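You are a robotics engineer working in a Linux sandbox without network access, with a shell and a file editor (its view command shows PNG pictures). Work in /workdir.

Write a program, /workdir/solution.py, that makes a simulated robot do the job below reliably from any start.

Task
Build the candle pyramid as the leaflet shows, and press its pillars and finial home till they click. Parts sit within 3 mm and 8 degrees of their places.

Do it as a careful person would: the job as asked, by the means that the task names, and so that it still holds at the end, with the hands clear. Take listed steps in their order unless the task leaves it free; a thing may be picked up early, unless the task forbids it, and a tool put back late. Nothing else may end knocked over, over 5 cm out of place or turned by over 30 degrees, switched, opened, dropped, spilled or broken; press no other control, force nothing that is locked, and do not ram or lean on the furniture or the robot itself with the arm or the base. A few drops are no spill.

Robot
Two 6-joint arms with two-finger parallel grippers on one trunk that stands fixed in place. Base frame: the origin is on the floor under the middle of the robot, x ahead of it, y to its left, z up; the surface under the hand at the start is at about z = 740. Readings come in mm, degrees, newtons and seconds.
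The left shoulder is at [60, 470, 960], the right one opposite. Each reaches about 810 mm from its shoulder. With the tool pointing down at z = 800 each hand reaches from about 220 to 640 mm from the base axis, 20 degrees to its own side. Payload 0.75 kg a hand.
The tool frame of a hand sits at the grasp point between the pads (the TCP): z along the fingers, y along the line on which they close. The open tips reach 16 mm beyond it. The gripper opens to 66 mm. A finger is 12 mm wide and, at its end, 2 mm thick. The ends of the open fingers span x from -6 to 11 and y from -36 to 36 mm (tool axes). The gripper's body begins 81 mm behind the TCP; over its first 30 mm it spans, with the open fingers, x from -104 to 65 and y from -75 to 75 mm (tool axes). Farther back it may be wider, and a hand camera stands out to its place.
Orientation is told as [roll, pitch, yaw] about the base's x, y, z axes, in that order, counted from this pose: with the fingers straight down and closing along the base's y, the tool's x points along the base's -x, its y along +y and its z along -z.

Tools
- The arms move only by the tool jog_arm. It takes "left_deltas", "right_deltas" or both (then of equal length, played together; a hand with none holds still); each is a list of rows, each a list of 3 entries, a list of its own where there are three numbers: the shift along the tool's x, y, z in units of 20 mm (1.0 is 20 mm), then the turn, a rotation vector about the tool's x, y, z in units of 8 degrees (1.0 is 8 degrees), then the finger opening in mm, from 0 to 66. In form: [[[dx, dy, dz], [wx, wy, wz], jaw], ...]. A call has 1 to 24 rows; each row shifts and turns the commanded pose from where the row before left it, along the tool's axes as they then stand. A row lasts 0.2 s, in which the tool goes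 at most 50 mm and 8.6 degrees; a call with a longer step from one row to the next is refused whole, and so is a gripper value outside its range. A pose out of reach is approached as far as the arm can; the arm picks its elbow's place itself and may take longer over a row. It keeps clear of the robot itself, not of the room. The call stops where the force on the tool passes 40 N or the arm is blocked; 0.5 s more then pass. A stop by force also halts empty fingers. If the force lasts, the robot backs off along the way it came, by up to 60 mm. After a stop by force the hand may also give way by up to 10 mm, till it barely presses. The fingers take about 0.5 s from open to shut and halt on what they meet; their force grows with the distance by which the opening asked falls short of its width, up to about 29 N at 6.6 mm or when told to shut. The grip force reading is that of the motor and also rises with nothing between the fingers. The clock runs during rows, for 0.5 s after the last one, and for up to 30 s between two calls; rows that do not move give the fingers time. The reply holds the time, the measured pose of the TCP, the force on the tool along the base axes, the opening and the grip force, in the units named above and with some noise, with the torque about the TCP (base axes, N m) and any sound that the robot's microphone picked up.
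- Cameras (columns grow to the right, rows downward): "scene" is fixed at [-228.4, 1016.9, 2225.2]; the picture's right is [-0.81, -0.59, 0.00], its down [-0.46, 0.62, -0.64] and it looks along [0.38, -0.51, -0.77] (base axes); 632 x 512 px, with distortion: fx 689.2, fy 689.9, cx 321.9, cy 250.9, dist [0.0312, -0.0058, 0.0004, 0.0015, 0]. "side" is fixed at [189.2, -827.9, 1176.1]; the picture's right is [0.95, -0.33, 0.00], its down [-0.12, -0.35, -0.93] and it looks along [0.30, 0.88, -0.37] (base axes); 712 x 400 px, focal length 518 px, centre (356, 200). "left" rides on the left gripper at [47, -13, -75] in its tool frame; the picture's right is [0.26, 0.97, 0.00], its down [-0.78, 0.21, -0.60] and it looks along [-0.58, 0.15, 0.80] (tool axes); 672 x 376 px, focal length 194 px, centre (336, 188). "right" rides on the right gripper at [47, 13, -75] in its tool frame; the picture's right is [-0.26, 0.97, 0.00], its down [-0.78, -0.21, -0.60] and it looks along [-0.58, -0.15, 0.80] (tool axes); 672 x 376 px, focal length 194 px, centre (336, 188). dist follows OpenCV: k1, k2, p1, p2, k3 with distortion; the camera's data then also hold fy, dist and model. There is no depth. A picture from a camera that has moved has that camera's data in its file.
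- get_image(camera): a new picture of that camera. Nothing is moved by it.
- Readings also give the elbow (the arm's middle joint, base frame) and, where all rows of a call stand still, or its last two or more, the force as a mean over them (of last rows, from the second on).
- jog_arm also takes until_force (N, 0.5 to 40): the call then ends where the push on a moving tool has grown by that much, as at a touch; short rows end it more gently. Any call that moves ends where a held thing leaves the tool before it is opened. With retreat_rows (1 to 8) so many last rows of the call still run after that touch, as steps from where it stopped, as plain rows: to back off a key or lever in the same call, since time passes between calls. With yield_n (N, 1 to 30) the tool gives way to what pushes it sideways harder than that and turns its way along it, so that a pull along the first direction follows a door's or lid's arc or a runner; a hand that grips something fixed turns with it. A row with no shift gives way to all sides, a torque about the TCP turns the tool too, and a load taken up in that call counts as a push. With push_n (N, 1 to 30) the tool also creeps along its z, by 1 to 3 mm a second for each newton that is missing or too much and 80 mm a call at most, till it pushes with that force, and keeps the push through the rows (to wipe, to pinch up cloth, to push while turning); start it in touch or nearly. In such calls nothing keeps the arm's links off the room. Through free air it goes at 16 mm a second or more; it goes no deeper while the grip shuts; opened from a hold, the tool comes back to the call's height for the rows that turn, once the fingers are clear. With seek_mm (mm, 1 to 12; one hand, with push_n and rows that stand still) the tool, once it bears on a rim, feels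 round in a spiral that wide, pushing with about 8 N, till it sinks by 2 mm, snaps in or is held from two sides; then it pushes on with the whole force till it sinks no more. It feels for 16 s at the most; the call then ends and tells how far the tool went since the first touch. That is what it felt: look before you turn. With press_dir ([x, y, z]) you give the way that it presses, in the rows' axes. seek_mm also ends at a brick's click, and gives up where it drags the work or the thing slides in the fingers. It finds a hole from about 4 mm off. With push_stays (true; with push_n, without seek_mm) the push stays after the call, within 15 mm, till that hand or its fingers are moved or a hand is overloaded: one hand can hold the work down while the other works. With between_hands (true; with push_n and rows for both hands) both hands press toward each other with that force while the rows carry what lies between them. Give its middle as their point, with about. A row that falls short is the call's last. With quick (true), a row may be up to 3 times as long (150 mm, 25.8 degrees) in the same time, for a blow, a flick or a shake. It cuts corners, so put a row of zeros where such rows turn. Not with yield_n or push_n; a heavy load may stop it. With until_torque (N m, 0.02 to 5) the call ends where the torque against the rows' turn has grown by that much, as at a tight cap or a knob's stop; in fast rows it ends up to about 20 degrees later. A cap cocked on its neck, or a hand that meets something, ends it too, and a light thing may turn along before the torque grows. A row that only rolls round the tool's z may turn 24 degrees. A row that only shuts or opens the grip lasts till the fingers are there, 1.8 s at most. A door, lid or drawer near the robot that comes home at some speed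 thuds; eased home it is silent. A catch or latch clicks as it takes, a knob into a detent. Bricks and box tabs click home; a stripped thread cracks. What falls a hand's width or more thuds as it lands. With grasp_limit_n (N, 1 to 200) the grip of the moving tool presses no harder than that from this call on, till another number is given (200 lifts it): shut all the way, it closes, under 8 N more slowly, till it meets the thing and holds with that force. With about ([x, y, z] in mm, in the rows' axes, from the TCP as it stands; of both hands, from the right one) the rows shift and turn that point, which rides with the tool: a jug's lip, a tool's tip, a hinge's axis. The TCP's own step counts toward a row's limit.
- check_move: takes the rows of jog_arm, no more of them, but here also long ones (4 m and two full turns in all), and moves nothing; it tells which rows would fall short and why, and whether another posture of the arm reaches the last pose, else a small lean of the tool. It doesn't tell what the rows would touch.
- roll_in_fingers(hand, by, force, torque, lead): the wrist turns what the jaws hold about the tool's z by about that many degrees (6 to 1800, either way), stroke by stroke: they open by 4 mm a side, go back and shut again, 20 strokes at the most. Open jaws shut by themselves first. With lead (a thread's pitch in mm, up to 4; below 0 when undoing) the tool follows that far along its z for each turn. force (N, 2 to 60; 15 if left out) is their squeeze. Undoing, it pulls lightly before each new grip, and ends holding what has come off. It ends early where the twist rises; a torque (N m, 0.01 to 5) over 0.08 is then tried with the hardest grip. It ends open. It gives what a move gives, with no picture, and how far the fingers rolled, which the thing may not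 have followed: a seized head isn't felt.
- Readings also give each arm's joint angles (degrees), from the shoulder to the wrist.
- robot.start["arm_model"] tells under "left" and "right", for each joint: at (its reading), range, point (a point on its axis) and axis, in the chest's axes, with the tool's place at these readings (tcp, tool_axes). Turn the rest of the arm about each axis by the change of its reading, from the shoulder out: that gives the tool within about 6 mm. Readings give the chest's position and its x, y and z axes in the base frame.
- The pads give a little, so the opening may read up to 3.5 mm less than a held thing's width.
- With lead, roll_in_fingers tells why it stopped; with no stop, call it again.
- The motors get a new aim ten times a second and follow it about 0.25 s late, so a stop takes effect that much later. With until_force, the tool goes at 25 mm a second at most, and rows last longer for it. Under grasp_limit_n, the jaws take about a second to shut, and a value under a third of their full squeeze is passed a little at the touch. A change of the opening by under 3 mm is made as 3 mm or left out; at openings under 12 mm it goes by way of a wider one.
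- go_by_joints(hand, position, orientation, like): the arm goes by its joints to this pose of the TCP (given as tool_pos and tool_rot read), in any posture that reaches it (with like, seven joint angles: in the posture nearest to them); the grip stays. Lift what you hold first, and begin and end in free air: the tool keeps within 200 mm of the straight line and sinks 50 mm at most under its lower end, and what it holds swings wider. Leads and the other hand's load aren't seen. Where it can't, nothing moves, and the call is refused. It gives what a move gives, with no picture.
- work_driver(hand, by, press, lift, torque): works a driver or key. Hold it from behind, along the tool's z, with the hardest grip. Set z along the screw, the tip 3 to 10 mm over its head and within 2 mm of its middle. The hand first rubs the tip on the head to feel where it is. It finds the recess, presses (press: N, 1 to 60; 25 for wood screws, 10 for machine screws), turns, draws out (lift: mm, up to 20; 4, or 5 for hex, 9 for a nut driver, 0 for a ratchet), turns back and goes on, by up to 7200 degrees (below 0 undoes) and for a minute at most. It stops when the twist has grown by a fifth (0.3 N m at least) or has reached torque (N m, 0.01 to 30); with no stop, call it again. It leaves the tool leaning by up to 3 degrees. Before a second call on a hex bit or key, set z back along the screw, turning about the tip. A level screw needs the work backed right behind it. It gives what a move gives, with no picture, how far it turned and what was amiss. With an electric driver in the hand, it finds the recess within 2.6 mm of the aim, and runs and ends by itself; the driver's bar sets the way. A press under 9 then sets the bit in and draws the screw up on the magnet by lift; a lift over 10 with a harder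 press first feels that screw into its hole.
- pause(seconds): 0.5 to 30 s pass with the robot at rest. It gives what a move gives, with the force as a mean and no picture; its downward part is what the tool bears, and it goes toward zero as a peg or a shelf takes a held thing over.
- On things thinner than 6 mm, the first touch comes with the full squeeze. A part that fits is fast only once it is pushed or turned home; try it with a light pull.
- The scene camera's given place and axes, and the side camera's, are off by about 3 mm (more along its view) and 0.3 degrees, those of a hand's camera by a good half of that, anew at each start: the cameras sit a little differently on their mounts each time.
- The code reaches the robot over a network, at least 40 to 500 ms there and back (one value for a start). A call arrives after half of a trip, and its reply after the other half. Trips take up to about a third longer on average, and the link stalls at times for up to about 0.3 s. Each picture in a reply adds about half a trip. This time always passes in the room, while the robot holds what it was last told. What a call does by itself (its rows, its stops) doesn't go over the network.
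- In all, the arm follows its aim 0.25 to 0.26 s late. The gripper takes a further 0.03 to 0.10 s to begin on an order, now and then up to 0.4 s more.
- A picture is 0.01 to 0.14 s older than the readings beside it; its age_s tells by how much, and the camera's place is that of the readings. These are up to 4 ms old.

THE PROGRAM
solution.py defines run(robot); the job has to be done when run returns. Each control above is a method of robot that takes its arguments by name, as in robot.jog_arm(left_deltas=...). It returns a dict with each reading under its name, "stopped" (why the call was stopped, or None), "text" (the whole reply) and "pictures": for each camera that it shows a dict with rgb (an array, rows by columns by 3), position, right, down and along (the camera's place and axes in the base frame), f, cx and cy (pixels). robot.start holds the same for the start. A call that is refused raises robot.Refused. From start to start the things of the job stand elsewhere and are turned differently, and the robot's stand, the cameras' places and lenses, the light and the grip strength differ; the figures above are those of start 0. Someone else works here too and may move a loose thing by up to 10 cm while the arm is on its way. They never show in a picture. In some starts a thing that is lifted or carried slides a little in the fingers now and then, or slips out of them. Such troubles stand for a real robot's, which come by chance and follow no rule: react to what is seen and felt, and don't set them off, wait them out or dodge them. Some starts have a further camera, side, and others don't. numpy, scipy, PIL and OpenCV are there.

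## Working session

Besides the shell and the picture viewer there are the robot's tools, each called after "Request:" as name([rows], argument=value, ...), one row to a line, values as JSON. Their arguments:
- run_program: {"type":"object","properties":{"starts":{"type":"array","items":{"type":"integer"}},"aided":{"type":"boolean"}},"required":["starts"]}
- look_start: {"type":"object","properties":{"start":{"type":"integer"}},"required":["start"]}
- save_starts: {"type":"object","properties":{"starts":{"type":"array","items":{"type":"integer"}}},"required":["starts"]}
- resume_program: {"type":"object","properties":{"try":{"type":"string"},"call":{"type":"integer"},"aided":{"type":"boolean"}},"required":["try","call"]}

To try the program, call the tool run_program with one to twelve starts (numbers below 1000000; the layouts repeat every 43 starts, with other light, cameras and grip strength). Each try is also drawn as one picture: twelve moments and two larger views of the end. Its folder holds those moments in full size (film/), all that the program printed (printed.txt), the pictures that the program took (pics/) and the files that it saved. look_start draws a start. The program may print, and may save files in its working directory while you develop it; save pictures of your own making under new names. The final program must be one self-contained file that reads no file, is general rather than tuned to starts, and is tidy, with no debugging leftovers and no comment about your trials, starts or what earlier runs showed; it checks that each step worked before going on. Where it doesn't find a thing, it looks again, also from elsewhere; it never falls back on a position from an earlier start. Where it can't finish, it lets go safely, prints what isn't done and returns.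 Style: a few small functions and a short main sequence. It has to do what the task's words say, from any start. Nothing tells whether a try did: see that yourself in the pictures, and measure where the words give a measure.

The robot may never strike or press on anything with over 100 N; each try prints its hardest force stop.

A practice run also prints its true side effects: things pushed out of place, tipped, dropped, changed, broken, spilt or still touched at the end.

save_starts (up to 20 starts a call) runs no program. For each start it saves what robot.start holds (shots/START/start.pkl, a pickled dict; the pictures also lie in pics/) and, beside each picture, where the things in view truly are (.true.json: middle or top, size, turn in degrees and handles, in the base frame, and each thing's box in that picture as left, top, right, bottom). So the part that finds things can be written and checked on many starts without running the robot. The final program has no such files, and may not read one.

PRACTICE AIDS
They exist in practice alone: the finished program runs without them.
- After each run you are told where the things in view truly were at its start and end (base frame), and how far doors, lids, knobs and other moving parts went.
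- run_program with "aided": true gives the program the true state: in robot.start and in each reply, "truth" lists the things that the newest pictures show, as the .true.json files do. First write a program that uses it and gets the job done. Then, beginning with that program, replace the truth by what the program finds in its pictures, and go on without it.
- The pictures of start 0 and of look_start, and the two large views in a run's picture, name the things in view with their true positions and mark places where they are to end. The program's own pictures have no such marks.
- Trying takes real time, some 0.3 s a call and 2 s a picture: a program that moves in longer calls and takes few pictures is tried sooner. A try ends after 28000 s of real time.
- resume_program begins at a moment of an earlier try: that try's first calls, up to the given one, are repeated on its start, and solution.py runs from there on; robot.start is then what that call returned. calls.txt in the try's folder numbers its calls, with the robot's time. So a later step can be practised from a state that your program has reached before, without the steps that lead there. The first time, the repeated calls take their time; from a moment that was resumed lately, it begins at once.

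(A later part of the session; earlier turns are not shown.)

```bash
cd /workdir; cat src/p7_plan.py
```

```text
# ---------------------------------------------------------------- planning grasps and paths

PLATFORM_EDGE, PLATFORM_TOP = 180.0, 840.0
FULL_TURN = range(0, 360, 15)
CLEAR_ENOUGH, BRUSH, HANDS_APART = 12.0, 1.5, 6.0
YOKE_LEVEL = 870.0


@functools.cache
def hand_shape(opening):
    return Shape(SOLIDS["palm"] + copies(SOLIDS["finger"], [shift(0, opening / 2)])
                 + copies(SOLIDS["other finger"], [shift(0, -opening / 2)]))


def coarse_skin(shape):
    return shape.skin(2.5 + 2.5 * (shape.radius // 100))[0]


class Obstacles:
    """The table, the robot's platform and the surfaces of some bodies. What things lie on may be brushed."""

    def __init__(self, bodies):
        skins = [apply(body.T, coarse_skin(body.shape)) - UP * BRUSH * (body.kind in SUPPORTS) for body in bodies]
        self.points = np.vstack([np.zeros((0, 3)), *skins]).T.astype(np.float32, order="C")
        self.supports = [Body(body.kind, body.T) for body in bodies if body.kind in SUPPORTS]

    def distance(self, shape, T):
        """How far a shape at this pose is from the bodies, up to a limit."""
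        local = (T[:3, :3].T.astype(np.float32) @ self.points).T - (T[:3, 3] @ T[:3, :3]).astype(np.float32)
        return shape.gaps(local, 22).min(initial=22)

    def clearance(self, shape, T):
        """How far a shape at this pose is from everything, up to a limit."""
        corners = apply(T, shape.vertices)
        floor = (corners[:, 2] - floor_heights(self.supports, corners[:, :2])).min() + BRUSH
        platform = np.maximum(corners[:, 0] - PLATFORM_EDGE, corners[:, 2] - PLATFORM_TOP).min()
        return min(self.distance(shape, T), floor, platform - 10)


def strain(q):
    """The cost of postures: it grows toward the ends of the joints' ranges and is infinite beyond them."""
    room = np.minimum(q - JOINT_LOW, JOINT_HIGH - q)
    upper, fore = np.radians(q[..., 1]), np.radians(q[..., 1] + q[..., 2])
    reach = UPPER_ARM[0] * np.cos(upper) + UPPER_ARM[2] * np.sin(upper) + FOREARM * np.sin(fore)
    cost = (np.maximum(1 - room / [10, 13, 30, 40, 22, 40], 0) ** 2).sum(-1) * 2 + np.maximum(220 - reach, 0) / 20
    cost += (np.maximum(36 - q[..., 2], 0) / 8) ** 2 + (q[..., 3] / 150) ** 2 + (q[..., 5] / 200) ** 2
    return np.where((room > 0).all(-1) & (reach > 150), cost, np.inf)


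def reluctance(arm, tools):
    """The cost of tool poses that are like those at which the arm has lately failed to grip."""
    return sum(2.5 * (np.linalg.norm((tools - T)[..., :3, :] / (0.6, 0.6, 0.6, 50), axis=(-2, -1)) < 1) for T in arm.failures)


def tightness(clearance):
    """The cost of passing things this closely."""
    return np.inf if clearance < 0.8 else 6 / clearance - 0.5 if clearance < CLEAR_ENOUGH else 0.0


def cheapest(costs, extra, tries):
    """A low cost and its index. The slow extra cost is worked out for the likeliest options only."""
    best = (np.inf, None)
    for tried, k in enumerate(np.argsort(costs)):
        if not costs[k] < best[0] - 0.2 or (tried >= tries and best[1] is not None):
            break
        best = min(best, (costs[k] + extra(k), k), key=lambda option: option[0])
    return best


class Grip:
    """A way to take a part, with the tool's pose in the part's frame as it closes in (T) and once it holds.

    The two differ where the fingers come in rolled against a flat part and turn it as they shut.
    A rough grip is only good for laying a part elsewhere.
    """

    def __init__(self, place, lean, width, cost=0.0, depth=7.0, roll=0, rough=False, spare=14):
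        self.pads = shift(3.5, 0, depth)
        self.T, self.held = (place @ turn("x", angle) @ turn("y", 180 - lean) @ inverse(self.pads) for angle in (roll, 0))
        self.width, self.cost, self.rough = width, cost, rough
        self.play, self.square = 3 if rough else 1 + abs(roll) / 14, not roll
        self.opening = min(round(width + spare), 66)

    def but(self, **changes):
        grip = copy.copy(self)
        vars(grip).update(changes)
        return grip


def round_grips(*holds):
    """Grips from all leans at (height, width, cost) on a round part; the camera should see its foot."""
    return [Grip(shift(0, 0, z), lean, width, cost + abs(lean - 28) / 40, depth)
            for z, width, cost in holds for depth in (7, 12) for lean in range(-64, 69, 4)]


def side_grips(*holds):
    """Rough grips at (height, width) on a round part that lies on its side."""
    return [Grip(shift(0, 0, z), sign * lean, width, abs(lean - 90) / 40, 13, rough=True)
            for z, width in holds for sign in (1, -1) for lean in range(42, 139, 12)]


ROOT_GRIPS = [Grip(shift(x, 0, 12.5), lean, 5, abs(lean - 14) / 25 + x / 20, 9.5, spare=10)
              for x in (6, 10) for lean in range(-6, 39, 4)]
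EDGE_GRIPS = [Grip(shift(x, y, z) @ turn("x", roll + side) @ turn("z", flip), lean, width,
                   abs(lean) / 60 + abs(roll) / 20 + abs(y) / 2 + width / 40, 14, rough=True)
              for x, z, width in ((15, 9.4, 19), (0, 1.9, 34)) for side, sign in ((90, -1), (-90, 1)) for y in (0, 1.5 * sign)
              for flip in (0, 180) for lean in range(-54, 55, 9) for roll in (-26, -13, 0, 13, 26)]
TAB_GRIPS = [Grip(shift(0, y * side, -9) @ turn("x", -90 * side) @ turn("z", flip), lean, 10, 1 + abs(lean) / 60 + y / 2, 14,
                  rough=True, spare=10)
             for side in (1, -1) for y in (0, 1.5) for flip in (90, -90) for lean in range(-81, 82, 9)]
BLADE_GRIPS = [Grip(BLADE_PITCH @ shift(x, 6 * side) @ turn("x", -90 * side) @ turn("z", flip), lean, 1.6,
                    abs(lean - 10) / 60 + abs(roll) / 25, 10, roll, rough=True, spare=16)
               for x in (50, 66) for side in (1, -1) for flip in (0, 180) for lean in range(-48, 49, 12)
               for roll in (-22, -11, 0, 11, 22)]
END_GRIPS = [Grip(shift(9.5, 0.8, 13.8) @ turn("z", 90 * sign), sign * lean, 29, 3 + abs(lean - 39) / 20, 15.6,
                  spare=10).but(play=1.5) for sign in (1, -1) for lean in range(27, 52, 6)]
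GRIPS = {
    "base": [Grip(shift(0, 0, 26) @ turn("z", yaw), lean, 21.4, abs(lean - 20) / 40, 11)
             for yaw in range(0, 180, 12) for lean in range(10, 46, 5)],
    "turntable": round_grips((35, 15.2, 0)),
    "fir": round_grips((34, 18.2, 0), (21, 22, 0.5)),
    "toadstool": round_grips((34, 24, 0.3)),
    "snowman": round_grips((20, 22, 0.2), (36, 16.5, 0.2)),
    "candle": round_grips((52, 13.8, 0), (40, 13.8, 0.3)),
    "pillar": round_grips((103, 15.2, 0)),
    "spindle": round_grips((130, 7.4, 0.3), (114, 14.4, 0)),
    "yoke": [Grip(shift(x, 0, 5.5), lean, 16, abs(lean - 20) / 40, 10) for x in (-22, 22) for lean in range(-44, 45, 4)],
    "hub": round_grips((11, 54.2, 0)),
    "vane": ROOT_GRIPS + END_GRIPS,
    "finial": round_grips((31, 15.6, 0), (17, 10.6, 0.3)),
}
ROUGH_GRIPS = {
    "fir": side_grips((14, 11), (34, 18.2)), "toadstool": side_grips((18, 16), (34, 24)),
    "snowman": side_grips((20, 22), (36, 16.5)), "candle": side_grips((20, 13.8), (45, 13.8)),
    "pillar": side_grips((45, 15), (75, 12)), "spindle": side_grips((80, 5.2), (114, 14.4)),
    "vane": EDGE_GRIPS + TAB_GRIPS + BLADE_GRIPS,
    "finial": side_grips((4, 14.6), (17, 10.6), (31, 15.6)),
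}
ANY_GRIPS = {kind: grips + ROUGH_GRIPS.get(kind, []) for kind, grips in GRIPS.items()}
PRESS_GRIPS = {
    "pillar": [Grip(shift(0, 0, 117.5 + abs(lean) / 12), lean, 7.8, abs(lean - 15) / 20, 15.5) for lean in range(-40, 41, 5)],
    "finial": [Grip(shift(0, 0, 49) @ turn("x", roll), 0, 5, abs(roll) / 15, 15.5, spare=0) for roll in (-20, -14, -8, 8, 14, 20)],
}
TURNS = {"vane": [0], "yoke": [0, 180], "base": [0, 180]}
SYMMETRY = {kind: np.array([turn("z", yaw) for yaw in TURNS.get(kind, FULL_TURN)]) for kind in GRIPS}
ENTRY = {"base": 0, "turntable": 13, "fir": 9, "toadstool": 9, "snowman": 9, "candle": 14, "pillar": 13, "yoke": 11.5,
         "spindle": 102, "hub": 16, "vane": 15, "finial": 9}
BACK_OFF, LIFT, HOVER = 35.0, 34.0, 20.0


def exits(T, lift=LIFT):
    """Where the tool stands before it closes in on a pose, and after it has lifted a part from there."""
    return T @ shift(0, 0, -BACK_OFF), shift(0, 0, lift) @ T


class Visits:
    """The cost for an arm of holding a part by a grip, for several poses of the part."""

    def __init__(self, arm, grip, part, poses, lift):
        self.grip, self.part, self.poses = grip, part, poses
        tools = poses @ grip.T
        self.strains = strain(arm.joints_for(np.array([tools, *exits(tools, lift)]))).max(0) + reluctance(arm, tools)

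    def tightness(self, k, obstacles):
        """The cost of reaching the part in between other things, and of lifting it out."""
        T = self.poses[k] @ self.grip.T
        before, above = exits(T)
        opened, shut = hand_shape(self.grip.opening), hand_shape(round(self.grip.width))
        least = opened.gaps(apply(inverse(self.grip.T), coarse_skin(self.part.shape))).min() + 4
        for shape, stop in ((opened, T), (opened, T @ shift(0, 0, -BACK_OFF / 2)), (opened, before), (shut, above)):
            if least > 0.8:
                least = min(least, obstacles.clearance(shape, stop))
        return tightness(least)

    def best(self, obstacles):
        """The lowest cost, and the part's pose for it."""
        cost, k = cheapest(self.strains, lambda k: self.tightness(k, obstacles), 6)
        return cost, None if k is None else self.poses[k]


def equal_poses(part, poses):
    """All poses in which a part would look the same as in these."""
    if part.kind not in TURNS:
        poses = [T @ turn("z", bearing(T[2])) for T in poses]
    return np.concatenate([T @ SYMMETRY[part.kind] for T in poses])


Plan = collections.namedtuple("Plan", "cost arm grip", defaults=(np.inf, None, None))


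def plan_transfer(arms, part, seats, obstacles, grips=None, sequel=lambda grip: 0.0):
    """The best arm and grip for taking a part to one of some seats. A part in a stand must be gripped squarely."""
    starts, ends, lift = equal_poses(part, [part.T]), equal_poses(part, seats), ENTRY[part.kind] + HOVER
    options = [(arm, grip, Visits(arm, grip, part, starts, LIFT), Visits(arm, grip.but(T=grip.held), part, ends, lift))
               for arm, grip in itertools.product(arms, grips or GRIPS[part.kind]) if grip.square or not part.parent]
    least = [grip.cost + picks.strains.min() + places.strains.min() for _, grip, picks, places in options]
    taken = {}

    def extra(k):
        _, grip, picks, places = options[k]
        cost, taken[k] = picks.best(obstacles)
        return grip.cost + cost + places.best(obstacles)[0] + sequel(grip) - least[k] if np.isfinite(cost) else cost
    cost, k = cheapest(least, extra, 24)
    if k is None:
        return Plan()
    arm, grip = options[k][:2]
    spin = inverse(part.T) @ taken[k]
    return Plan(cost, arm, grip.but(T=spin @ grip.T, held=spin @ grip.held))


def hands_apart(hold, grip):
    """How close a hand that takes a part by a grip comes to one that has this hold on it, open or shut."""
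    opened, shut = (apply(inverse(grip.T) @ hold.held, coarse_skin(hand_shape(width)))
                    for width in (hold.opening, round(hold.width)))
    return min(hand_shape(round(grip.width)).gaps(shut, 25).min(),
               *(hand_shape(grip.opening).gaps(opened + UP * way, 25).min() for way in (0, BACK_OFF / 2, BACK_OFF)))


@functools.cache
def passing_grips():
    """The rough grips on a vane that leave its root free for the other hand."""
    return [grip for grip in TAB_GRIPS + BLADE_GRIPS if all(hands_apart(grip, other) > HANDS_APART for other in ROOT_GRIPS[::5])]


def crowding(hold, grip):
    """The cost of taking a part by a grip from the other hand's hold."""
    return tightness(hands_apart(hold, grip) - HANDS_APART / 2) if hold else 0.0


def plan_onward(arm, part, seats, obstacles, hold=None):
    """The best grip for an arm to bring a vane to one of some seats, if it gets the vane from the other hand."""
    visits = [Visits(arm, grip, part, np.array(seats), ENTRY["vane"] + HOVER) for grip in ROOT_GRIPS]
    cost, k = cheapest([v.grip.cost + v.strains.min() for v in visits],
                       lambda k: visits[k].best(obstacles)[0] - visits[k].strains.min() + crowding(hold, ROOT_GRIPS[k]), 8)
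    return Plan() if k is None else Plan(cost, arm, ROOT_GRIPS[k])


def plan_relay(arm, hold):
    """The best grip for an arm to take a vane from the other hand's hold, only to pass it back."""
    grips = [grip for grip in passing_grips() if grip.square]
    costs = [grip.cost + 4 * max(grip.T[0, 2], 0) + max(angle_between(grip.T[:3, 2], hold.held[:3, 2]) - 110, 0) / 15
             for grip in grips]
    cost, k = cheapest(costs, lambda k: 2 * crowding(hold, grips[k]), 30)
    return Plan() if k is None else Plan(cost, arm, grips[k])


def plan_meeting(giver, taker, grip, obstacles, table):
    """The pose of the giver's part at which the taker can best take it by this grip, well over the table, or None."""
    part, turns = giver.held, [turn("z", roll) for roll in range(0, 360, 30)]
    spots = [shift(x, y, z) for x in (300, 345, 390, 460) for y in range(-220, 221, 55) for z in (960, 1020)]
    leans = [tool_pose(0, 0, 0, heading, tilt) @ T for heading in FULL_TURN for tilt in (15, 35, 55, 70) for T in turns]
    poses = (np.array(spots)[:, None] @ np.array(leans)).reshape(-1, 4, 4) @ inverse(grip.T)
    hands = [(giver, poses @ inverse(part.local)), (taker, poses @ grip.T)]
    above = cKDTree(obstacles.points[:2, obstacles.points[2] > YOKE_LEVEL].T)
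    costs = np.array([2.0 * len(above.query_ball_point(T[:2, 3], 90)[:1]) for T in spots]).repeat(len(leans))
    costs += np.maximum(70 - depth_inside(table, poses[:, :2, :3] @ part.shape.middle + poses[:, :2, 3]), 0) / 50
    for arm, tools in hands:
        costs += np.maximum(strain(arm.joints_for(tools)), strain(arm.joints_for(exits(tools)[0])))
        costs += 8 * np.maximum(tools[:, 2, 2] + 0.4, 0) + np.abs(tools[:, 2, 3] - 940) / 100 + reluctance(arm, tools)

    def hindrance(k):
        shapes = [(part.shape, poses[k])] + [(hand_shape(20), tools[k]) for _, tools in hands]
        return 0.0 if all(obstacles.clearance(*placed) > 20 for placed in shapes) else np.inf
    k = cheapest(costs, hindrance, 1)[1]
    log("  meeting", k is not None and round(costs[k], 2), *([poses[k][:3, 3].round()] + [(arm.joints_for(tools[k]).round(), tools[k][:3, 2]) for arm, tools in hands] if k is not None else []))  #dev
    return None if k is None else poses[k]


def raised(arm, q, height):
    """Joints for the tool's pose at q raised by this much, drawn toward the shoulder where it has to be."""
    T = shift(0, 0, height) @ arm.pose_at(q)
    inward = unit((arm.stand.T[:3, 3] - T[:3, 3]) * [1, 1, 0])
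    options = [arm.joints_for(shift(*inward * way) @ T) for way in (0, 20, 40, 70, 100, -30)]
    return next((joints for joints in options if np.isfinite(strain(joints))), None)


def hand_clearance(arm, T, obstacles):
    """How far a hand and its load would be from things, with the tool at this pose."""
    gap = obstacles.clearance(hand_shape(round(arm.width if arm.held else arm.opening)), T)
    return min(gap, obstacles.clearance(arm.held.shape, T @ arm.held.local)) if arm.held else gap


class Way:
    """The way of a hand and its load to a goal. It should keep 20 mm clear of things, less near its ends."""

    def __init__(self, arm, goal, obstacles):
        self.arm, self.goal, self.obstacles = arm, goal, obstacles
        self.ends = [(T[:3, 3], hand_clearance(arm, T, obstacles) - 2) for T in map(arm.pose_at, (arm.q, goal))]

    def slack(self, points):
        """By how much a joint path is clearer of things than it should be."""
        poses, slack = [self.arm.pose_at(q) for q in paced(points, 70, 4)], np.inf
        for k in sorted(range(len(poses)), key=lambda k: k % 4):
            needed = min(20, *(gap + 0.2 * np.linalg.norm(poses[k][:3, 3] - end) for end, gap in self.ends))
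            slack = min(slack, hand_clearance(self.arm, poses[k], self.obstacles) - needed)
            if slack < -6:
                break
        return slack

    def over_the_top(self):
        """Paths that rise, cross and come down again, the lowest first."""
        heights = (0, 30, 70, 120, 180, 250)
        starts, goals = ([raised(self.arm, q, height) if height else q for height in heights] for q in (self.arm.q, self.goal))
        for i, j in sorted(itertools.product(range(len(heights)), repeat=2), key=sum):
            if starts[i] is not None and goals[j] is not None:
                yield [starts[i]][:i] + [goals[j]][:j] + [self.goal]

    def detour(self, slack):
        """A path that is found by branching out at random from both ends, or None."""
        random, trees = np.random.default_rng(0), ([[self.arm.q]], [[self.goal]])
        for k in range(500):
            branch = trees[k % 2][random.integers(len(trees[k % 2]))]
            q = branch[-1] + random.normal(0, (10, 10, 14, 8, 12, 10)) * random.uniform(0.2, 1.2)
            near = min(np.linalg.norm(self.arm.pose_at(q)[:3, 3] - end) for end, _ in self.ends) < 200
            if near and np.isfinite(strain(q)) and self.slack([branch[-1], q]) >= slack:
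                trees[k % 2].append(branch + [q])
                for other in sorted(trees[1 - k % 2], key=lambda other: np.linalg.norm(other[-1] - q) + 30 * len(other))[:2]:
                    if self.slack([q, other[-1]]) >= slack:
                        return self.shortened(other + [q] + branch[::-1] if k % 2 else branch + [q] + other[::-1], slack)
        return None

    def shortened(self, points, slack):
        """The waypoints after the first that can't be left out."""
        k = next((k for k in range(len(points) - 1, 1, -1) if self.slack([points[0], points[k]]) >= slack), 1)
        return [points[k]] + (self.shortened(points[k:], slack) if k < len(points) - 1 else [])

    def path(self):
        """Joint waypoints to the goal, or None."""
        best = (-5.0, None)
        for path in self.over_the_top():
            best = max(best, (self.slack([self.arm.q, *path]), path), key=lambda option: option[0])
            if best[0] >= 0:
                return path
        return self.detour(0) or best[1] or self.detour(-5)
```

```bash
cd /workdir; cat src/p8_shop.py
```

```text
# ---------------------------------------------------------------- the workshop

LOOSE_KINDS = ["base", "turntable", "hub"] + ["vane"] * 6 + ["fir", "toadstool", "snowman", "finial"]
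ON_STANDS = {
    "right board": [("candle", shift(*at)) for at in CANDLE_STANDS] + [("pillar", shift(*at)) for at in PILLAR_STANDS]
    + [("spindle", shift(*SPINDLE_STAND))],
    "left board": [("yoke", shift(0, 0, 8))],
}
SURVEY = [(370, 155, 945, -15, -10), (330, 165, 945, -30, 0), (500, 240, 945, -100, -35),
          (550, 430, 950, -105, -20), (385, 570, 945, -90, 25), (315, 550, 945, -65, 50)]
PARKED = (300, 500, 990, -20, 10)
SPINNING = ("turntable", "hub")
LEAFLET_FOOT = 5.0
FLAT = (10, 10, 0.05, 0.02, 0.02, 3)
ROUGHLY = (2.5, 2.5, 1, 3, 3, 3)
NUDGE = (5, 5, 2, 8, 8, 8)
SLIP = (4, 0.4, 6, 3, 12, 3)
RATTLE = (1, 1, 1, 4, 3, 3)
SPIN = (0.3, 0.3, 0.1, 0.5, 0.5, 3)
SEEN, FAINT, BORNE_OUT, WELL_BORNE_OUT = 18, 0.19, 0.27, 0.42


def own_side(arm, x, y, z, heading, tilt):
    """The tool pose that is given for the left arm, mirrored for the right one."""
    sign = 1 if arm.side == "left" else -1
    return tool_pose(x, sign * y, z, sign * heading, tilt)


def laid_flat(T):
    return shift(*T[:2, 3], TABLE_Z) @ turn("z", bearing(T[:3, 0]))


def pooled(scores, bodies):
    """How many edge points of these bodies a view should show, and the share that it bears out."""
    counts, shares = np.array([scores.get(body, (0, 0.0)) for body in bodies]).T
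    return counts.sum(), counts @ shares / max(counts.sum(), 1)


@contextlib.contextmanager
def turned_by(body, angle):
    before = body.local
    body.local = before @ turn("z", angle)
    try:
        yield
    finally:
        body.local = before


class Workshop:
    """The two arms, and what is known of the things on the table."""

    def __init__(self, robot):
        self.belief = Belief()
        self.arms = [Arm(robot, side, self.belief) for side in ("right", "left")]
        self.things, self.missing, self.outline = [], [], None

    @property
    def bodies(self):
        """The things whose places are known."""
        return [body for body in self.things if not any(link in self.missing for link in body.lineage())]

    def all(self, kind):
        return [body for body in self.things if body.kind == kind]

    def one(self, kind):
        return self.all(kind)[0]

    def other(self, arm):
        return self.arms[1 - self.arms.index(arm)]

    def around(self, arm):
        """All that an arm's camera may see."""
        return self.bodies + arm.fingers + self.other(arm).fingers + [self.other(arm).palm]

    def obstacles(self, *without):
        """All known things but these, and what sits on them."""
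        return Obstacles([body for body in self.bodies if not any(link in without for link in body.lineage())])

    def in_the_way(self, arm):
        """All that a hand and its load have to keep clear of."""
        return Obstacles([body for body in self.around(arm) if body.parent is not arm.tool])

    def settle(self, body, parent, T, sigma, frame=None):
        """Take a thing to be at this pose, on this parent."""
        self.belief.attach(body, parent, T, sigma, frame)
        if body in self.missing:
            self.missing.remove(body)
        if body not in self.things:
            self.things.append(body)
        return body

    def lose(self, body):
        body.local, body.parent, body.seat = body.T, None, None
        if body not in self.missing:
            self.missing.append(body)

    def travel(self, arm, T, opening=None, wanted=None):
        """Move a hand to a pose round the known things. The other one makes way first, unless it holds what is wanted."""
        other = self.other(arm)
        if abs(other.tool.T[1, 3]) < 420 and not (wanted and other.held is wanted):
            self.go(other, own_side(other, *PARKED))
        if opening is not None:
            arm.opening = opening
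        self.go(arm, T)

    def go(self, arm, T):
        goal = arm.joints_for(T)
        path = Way(arm, goal, self.in_the_way(arm)).path()
        if path is None:
            raise Trouble("no free way")
        arm.follow(path)

    def fit(self, view, wanted):
        """Correct the belief by a view of these bodies; returns how well it shows each of them."""
        bodies = self.around(view.arm)
        refine(self.belief, view, view.arm.camera, bodies, wanted)
        return matches(view, bodies, wanted)

    def look(self, arm):
        """Take a picture and correct the belief by the things that are where they were thought to be."""
        view = arm.view(arm.picture(), arm.q)
        wanted = [body for body in self.bodies if body.kind != "leaflet"
                  and np.linalg.norm(body.middle - view.T[:3, 3]) < 300 + body.shape.radius] + arm.fingers
        saved = self.belief.save()
        view.scores = self.fit(view, wanted)
        doubted = [body for body, (count, share) in view.scores.items() if count >= SEEN and share < FAINT + 0.03]
        if doubted:
            self.belief.restore(saved)
            self.fit(view, [body for body in wanted if body not in doubted])
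            view.scores = matches(view, self.around(arm), wanted)
        dev_look(self, arm, view, doubted)  #dev
        return view

    def family(self, body):
        """A body and all that it carries."""
        return [body] + [other for other in self.bodies if body in other.lineage()[1:]]

    def let_spin(self, body):
        """Allow for the round things on a body having spun when it was moved."""
        for part in self.family(body)[1:]:
            if part.kind in SPINNING:
                self.belief.loosen(part, np.multiply(SPIN, (1, 1, 1, 1, 1, 2.5)))

    def confirm(self, view, body, sigma, frame=None):
        """Whether a view doesn't speak against a body, if need be after letting it have moved within these spreads."""
        count, share = pooled(view.scores, self.family(body))
        if count < SEEN or share > WELL_BORNE_OUT:
            return True
        return (self.try_moved(view, body, np.eye(4), sigma, frame) or share > (FAINT if body.parent else BORNE_OUT)
                or self.stands_out(view, body))

    def stands_out(self, view, body):
        """Whether a view shows a seated part by its colour, as it may where a shadow hides its edges."""
        others = [other for other in self.bodies if other is not body]
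        return body.kind not in SUPPORTS and body.seat is not None and colour_share(body, self.placed([view]), others) > 0.7

    def try_moved(self, view, body, change, sigma, frame=None):
        """Take a body to have moved by about this change, if the view then fits clearly better."""
        family = self.family(body)
        saved, before = self.belief.save(), pooled(view.scores, family)[1]
        start = body.local = body.local @ change
        self.belief.loosen(body, sigma, frame)
        self.let_spin(body)
        count, share = pooled(self.fit(view, family), family)
        toppled = not body.parent and angle_between(start[2, :3], body.local[2, :3]) > 18
        better = share > max(before + 0.04, 0.31) + 4 / (count + 1) and not toppled
        log("moved?", body.kind, count, round(before, 2), "->", round(share, 2), "YES" * int(better), step_between(saved[1][self.belief.nodes.index(body)]["local"], body.local))  #dev
        if better:
            view.scores = matches(view, self.around(view.arm), list({*view.scores, *family} & {*self.around(view.arm)}))
        else:
            self.belief.restore(saved)
            view.T = view.arm.camera.T
        return better

    def follow_spin(self, view, body):
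        """Find out whether a round body has spun; by whole steps of its pattern only if what it carries is missed."""
        family, period = self.family(body), PERIODS[body.kind]

        def try_turns(yaws, enough):
            def shown(yaw):
                with turned_by(body, yaw):
                    scores = matches(view, self.around(view.arm), family, 2.0)
                return sum(count * (min(share, enough) - 0.3) for count, share in scores.values())
            if yaw := max(yaws, key=shown):
                self.try_moved(view, body, turn("z", yaw), SPIN)
        count, share = pooled(view.scores, family)
        if count >= SEEN and share < 0.55:
            try_turns(range(-period // 2, period // 2, 5), 1)
        missed = [part for part in family[1:] if pooled(view.scores, [part])[0] > 3 * SEEN and view.scores[part][1] < FAINT]
        if pooled(view.scores, family)[1] > BORNE_OUT and not all(self.confirm(view, part, RATTLE) for part in missed):
            try_turns(range(0, 360, period), 0.35)

    def track(self, view, body):
        """Whether a view bears out a body, after allowing for it and what carries it to have shifted or turned."""
        for arm in self.arms:
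            if arm.held is body:
                return self.confirm(view, body, SLIP if arm is view.arm else np.maximum(SLIP, 4), arm.tool.T @ arm.grip.pads)
        root = body.lineage()[-1]
        steady = root.kind not in SUPPORTS or self.confirm(view, root, np.multiply(FLAT, 0.7))
        for link in body.lineage():
            if link.kind in SPINNING or self.family(link) == self.all("base"):
                self.follow_spin(view, link)
        if body.kind in SUPPORTS or pooled(view.scores, self.family(body))[0] < SEEN:
            return steady
        return self.confirm(view, body, np.multiply(NUDGE, 0.5 if body.parent else 1), shift(*body.middle))

    def turn_round(self, view, body):
        """Whether a view shows a loose thing to lie the other way round; if so, it is taken to lie that way."""
        if body.parent or body.kind not in TWINS:
            return False
        others, views = [other for other in self.bodies if other is not body], self.placed([view])
        same, score = best_fit(body.kind, [body.T], views, others)
        found, score = better_twin(same, score, views, others, 0.25)
        if found is same or score < GOOD_FIT:
            return False
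        self.settle(body, None, found.T, ROUGHLY, shift(*found.middle))
        return True

    def look_at(self, point, distance, arms=None):
        """Views of a point from several sides, each as soon as it is taken; by default by a near and free hand."""
        for arm in arms or [min(self.arms, key=lambda arm: np.linalg.norm(arm.stand.T[:3, 3] - point) + 300 * bool(arm.held))]:
            for swing, tilt in ((-45, 5), (0, -15), (45, 5)):
                T = tool_pose(0, 0, 0, bearing(point - arm.stand.T[:3, 3]) + swing, tilt)
                stops = [shift(*point - T[:3, :3] @ [-0.7 * way, 0, 0.7 * way] + UP * rise) @ T
                         for way, rise in ((distance, 0), (distance, 50), (1.5 * distance, 0), (distance, 110))]
                obstacles = self.obstacles(arm.held)
                stop = next((T for T in stops if strain(arm.joints_for(T)) < 3 and hand_clearance(arm, T, obstacles) > 20), None)
                if stop is not None:
                    with contextlib.suppress(Trouble):
                        self.travel(arm, stop, None if arm.held else 66)
                        yield self.look(arm)

    def look_across(self, arm, point):
        """The other hand's view of a point near a hand, from across that hand's line of sight; None if there is none."""
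        other, obstacles = self.other(arm), self.in_the_way(self.other(arm))
        sight, stops, costs = bearing(point - arm.camera.T[:3, 3]), [], []
        for heading, slope, distance, swing, tilt in itertools.product(
                range(0, 360, 15), (25, 35, 45), (170, 210, 260), (-40, -20, 0, 20, 40), (0, 20, 40)):
            eye = point - distance * tool_pose(0, 0, 0, heading, 90 - slope)[:3, 2]
            stops.append(tool_pose(*eye, heading + swing, tilt) @ shift(*-other.camera.local[:3, 3]))
            costs.append(distance / 60 + abs(swing) / 40 + 5 * math.cos(math.radians(heading - sight)) ** 2)

        def hindrance(k):
            line = np.linspace(point, apply(stops[k], other.camera.local[:3, 3]), 60)[7:]
            free = all(body.shape.gaps(apply(inverse(body.T), line), 3).min() > 2
                       for body in self.around(other) if body not in [arm.held] + other.fingers)
            free &= hand_shape(66).gaps(apply(inverse(stops[k]), line[np.linalg.norm(line - line[-1], axis=1) > 30])).min() > 6
            return 0.0 if free and hand_clearance(other, stops[k] @ shift(-15, 0, 15), obstacles) > 20 \
                and hand_clearance(other, stops[k], obstacles) > 20 else np.inf
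        cost, k = cheapest(costs + strain(other.joints_for(np.array(stops))), hindrance, 1)
        log("  across", round(cost, 1), k is not None and (round(bearing(point - apply(stops[k], other.camera.local[:3, 3])) - sight), stops[k][:3, 3].round()))  #dev
        if cost > 9:
            return None
        if np.linalg.norm(other.tool.T[:3, 3] - stops[k][:3, 3]) > 10:
            other.opening = 66
            self.go(other, stops[k])
        return self.look(other)

    def look_again(self, body):
        """Look from several sides where a thing last was; if it isn't clearly there, search the table round there."""
        x, y = np.clip(body.middle[:2], (280, -520), (620, 520))
        root, views = body.lineage()[-1], []
        for view in self.look_at(np.array([x, y, TABLE_Z if body in self.missing else body.middle[2]]), 200):
            views.append(view)
            count, share = view.scores.get(body, (0, 0))
            if count >= SEEN and (body.parent or body.kind in SUPPORTS or share > 0.5) and self.track(view, body):
                return
        if views and (not body.parent or any(pooled(view.scores, [body])[0] >= SEEN for view in views)):
            self.lose(body if any(pooled(view.scores, self.family(root))[1] > 0.2 for view in views) else root)
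            self.search(views, (x - 200, x + 200, y - 200, y + 200))

    def find_missing(self):
        """Search all over the table for the missing things; returns whether none is left missing."""
        for distance in (200, 140):
            if self.missing:
                spots = [(x, y, TABLE_Z) for y in (-400, -150, 150, 400) for x in (350, 560)]
                self.search([view for spot in spots for view in self.look_at(np.array(spot), distance)])
        return not self.missing

    def survey(self, offset):
        """Look over the table with both hands, calibrate the arms and find the things."""
        self.things = [Body(kind, np.eye(4)) for kind in LOOSE_KINDS]
        self.missing = list(self.things)
        left = self.arms[1]
        left.follow([left.joints_for(own_side(left, 330, 260, 1000, -30, 0))])
        views = []
        for arm in self.arms:
            shots = []
            for stop in SURVEY:
                arm.follow([arm.joints_for(own_side(arm, *np.add(stop, offset)))])
                shots.append((arm.picture(), arm.q))
            arm.gain = table_gain([picture for picture, _ in shots])
            views += [arm.view(*shot) for shot in shots]
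        for arm in self.arms:
            self.find_board(arm, [view for view in views if view.arm is arm])
        self.outline = Sweep(self.placed(views), self.bodies, (100, 900, -900, 900), 1).table_outline()
        self.link_arms(*([view for view in views if view.arm is arm] for arm in self.arms))
        for view in views[::-1]:
            self.refit(view, self.family(self.one(self.other(view.arm).side + " board")))
        self.find_leaflet(self.placed(views))
        self.find_standing_vanes(views)
        self.search(views)

    def refit(self, view, wanted):
        """Correct the belief by an earlier view."""
        now = view.arm.q
        view.arm.assume(view.q)
        scores = self.fit(view, wanted)
        view.arm.assume(now)
        return scores

    @staticmethod
    def placed(views):
        return [view.arm.place(view) for view in views]

    def find_board(self, arm, views):
        """Find the board on an arm's side, and calibrate the arm on it."""
        kind = arm.side + " board"
        area = (200, 780, 0, 640) if arm.side == "left" else (200, 780, -660, 0)
        board = Body(kind, np.eye(4))
        for body in [board] + [Body(part, at, board) for part, at in ON_STANDS[kind]]:
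            self.settle(body, body.parent, body.T, (0.4, 0.4, 0.1, 0.7, 0.7, 0.5))
        saved = self.belief.save()
        for T in Sweep(views, [], area, 3).guesses(kind, 4):
            self.belief.restore(saved)
            self.settle(board, None, T, np.multiply(FLAT, (2, 2, 1, 1, 1, 1.7)))
            scores = [pooled(self.refit(view, self.family(board) + arm.fingers), self.family(board)) for view in views]
            log(kind, [round(share, 2) for _, share in scores])  #dev
            if np.median([share for _, share in scores]) > 0.33:
                return
        self.belief.restore(saved)
        raise Trouble(f"the {kind} isn't in sight")

    def link_arms(self, right_views, left_views):
        """Find the base with each arm, and bring the two arms into line by it."""
        base, board, others = self.one("base"), self.one("right board"), self.bodies
        self.search(left_views, (200, 800, -300, 340), ["base"])
        if base in self.missing:
            return
        for view in left_views[::-1]:
            self.refit(view, [base])
        x, y, _ = base.middle
        sweep = Sweep(self.placed(right_views), others, (x - 170, x + 170, y - 170, y + 170))
        sweep.allowed = np.linalg.norm(sweep.xy - (x, y), axis=-1) < 55
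        if found := sweep.locate(base, right_views, others):
            on_board = apply(inverse(board.T), found.middle)
            log("link", found.middle - base.middle)  #dev
            for k in (0, 1):
                row = self.belief.sensitivity(base, base.middle) - self.belief.sensitivity(board, base.middle)
                self.belief.measure(row[k], (apply(board.T, on_board) - base.middle)[k], 3)
        for view in right_views[::-1]:
            self.refit(view, [base])

    def find_leaflet(self, views):
        guess = Sweep(views, self.bodies, (520, 920, -350, 400)).guesses("leaflet", 1)[0]
        guesses = [shift(x, 0, LEAFLET_FOOT) @ laid_flat(guess) @ turn("z", share * bearing(guess[:3, 0]))
                   for x in (0, -15, -30) for share in (0, -1)]
        self.things.append(best_fit("leaflet", guesses, views, self.bodies)[0])

    def find_standing_vanes(self, views):
        board = self.one("left board")
        for vane, stand in zip(self.all("vane"), VANE_STANDS):
            found, score = best_fit("vane", [board.T @ stand], views, self.bodies)
            log("stand", round(score, 2), step_between(np.eye(4), inverse(board.T @ stand) @ found.T))  #dev
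            if score > GOOD_FIT and np.abs(step_between(board.T @ stand, found.T)).max() < 8:
                self.settle(vane, board, board.T @ stand, (1, 0.5, 1.2, 2, 2, 2))

    def on_table(self, xy, margin):
        """Whether places lie on the table, in front of the leaflet."""
        free = depth_inside(self.outline, xy) > margin
        for leaflet in self.all("leaflet"):
            x, y = np.moveaxis((xy - leaflet.T[:2, 3]) @ leaflet.T[:2, :2], -1, 0)
            free &= (x < -margin) | (np.abs(y) > 215 + margin)
        return free

    def search(self, views, area=SEARCH_AREA, kinds=None):
        """Look for the missing things in these views."""
        sweep = Sweep(self.placed(views), self.bodies, area)
        for body in [body for body in self.missing if kinds is None or body.kind in kinds]:
            sweep.allowed = self.on_table(sweep.xy, 80 if body.kind == "base" else 0)
            found = sweep.locate(body, views, self.bodies)
            log("found", body.kind, found and found.middle.round(), found and found.T[2, :3].round(2))  #dev
            if found and body.kind in SUPPORTS:
                flipped = found.T[:3, 0] @ body.T[:3, 0] < 0
                self.settle(body, None, laid_flat(found.T) @ turn("z", 180 * flipped), FLAT)
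                self.let_spin(body)
            elif found:
                self.settle(body, None, found.T, ROUGHLY, shift(*found.middle))
```

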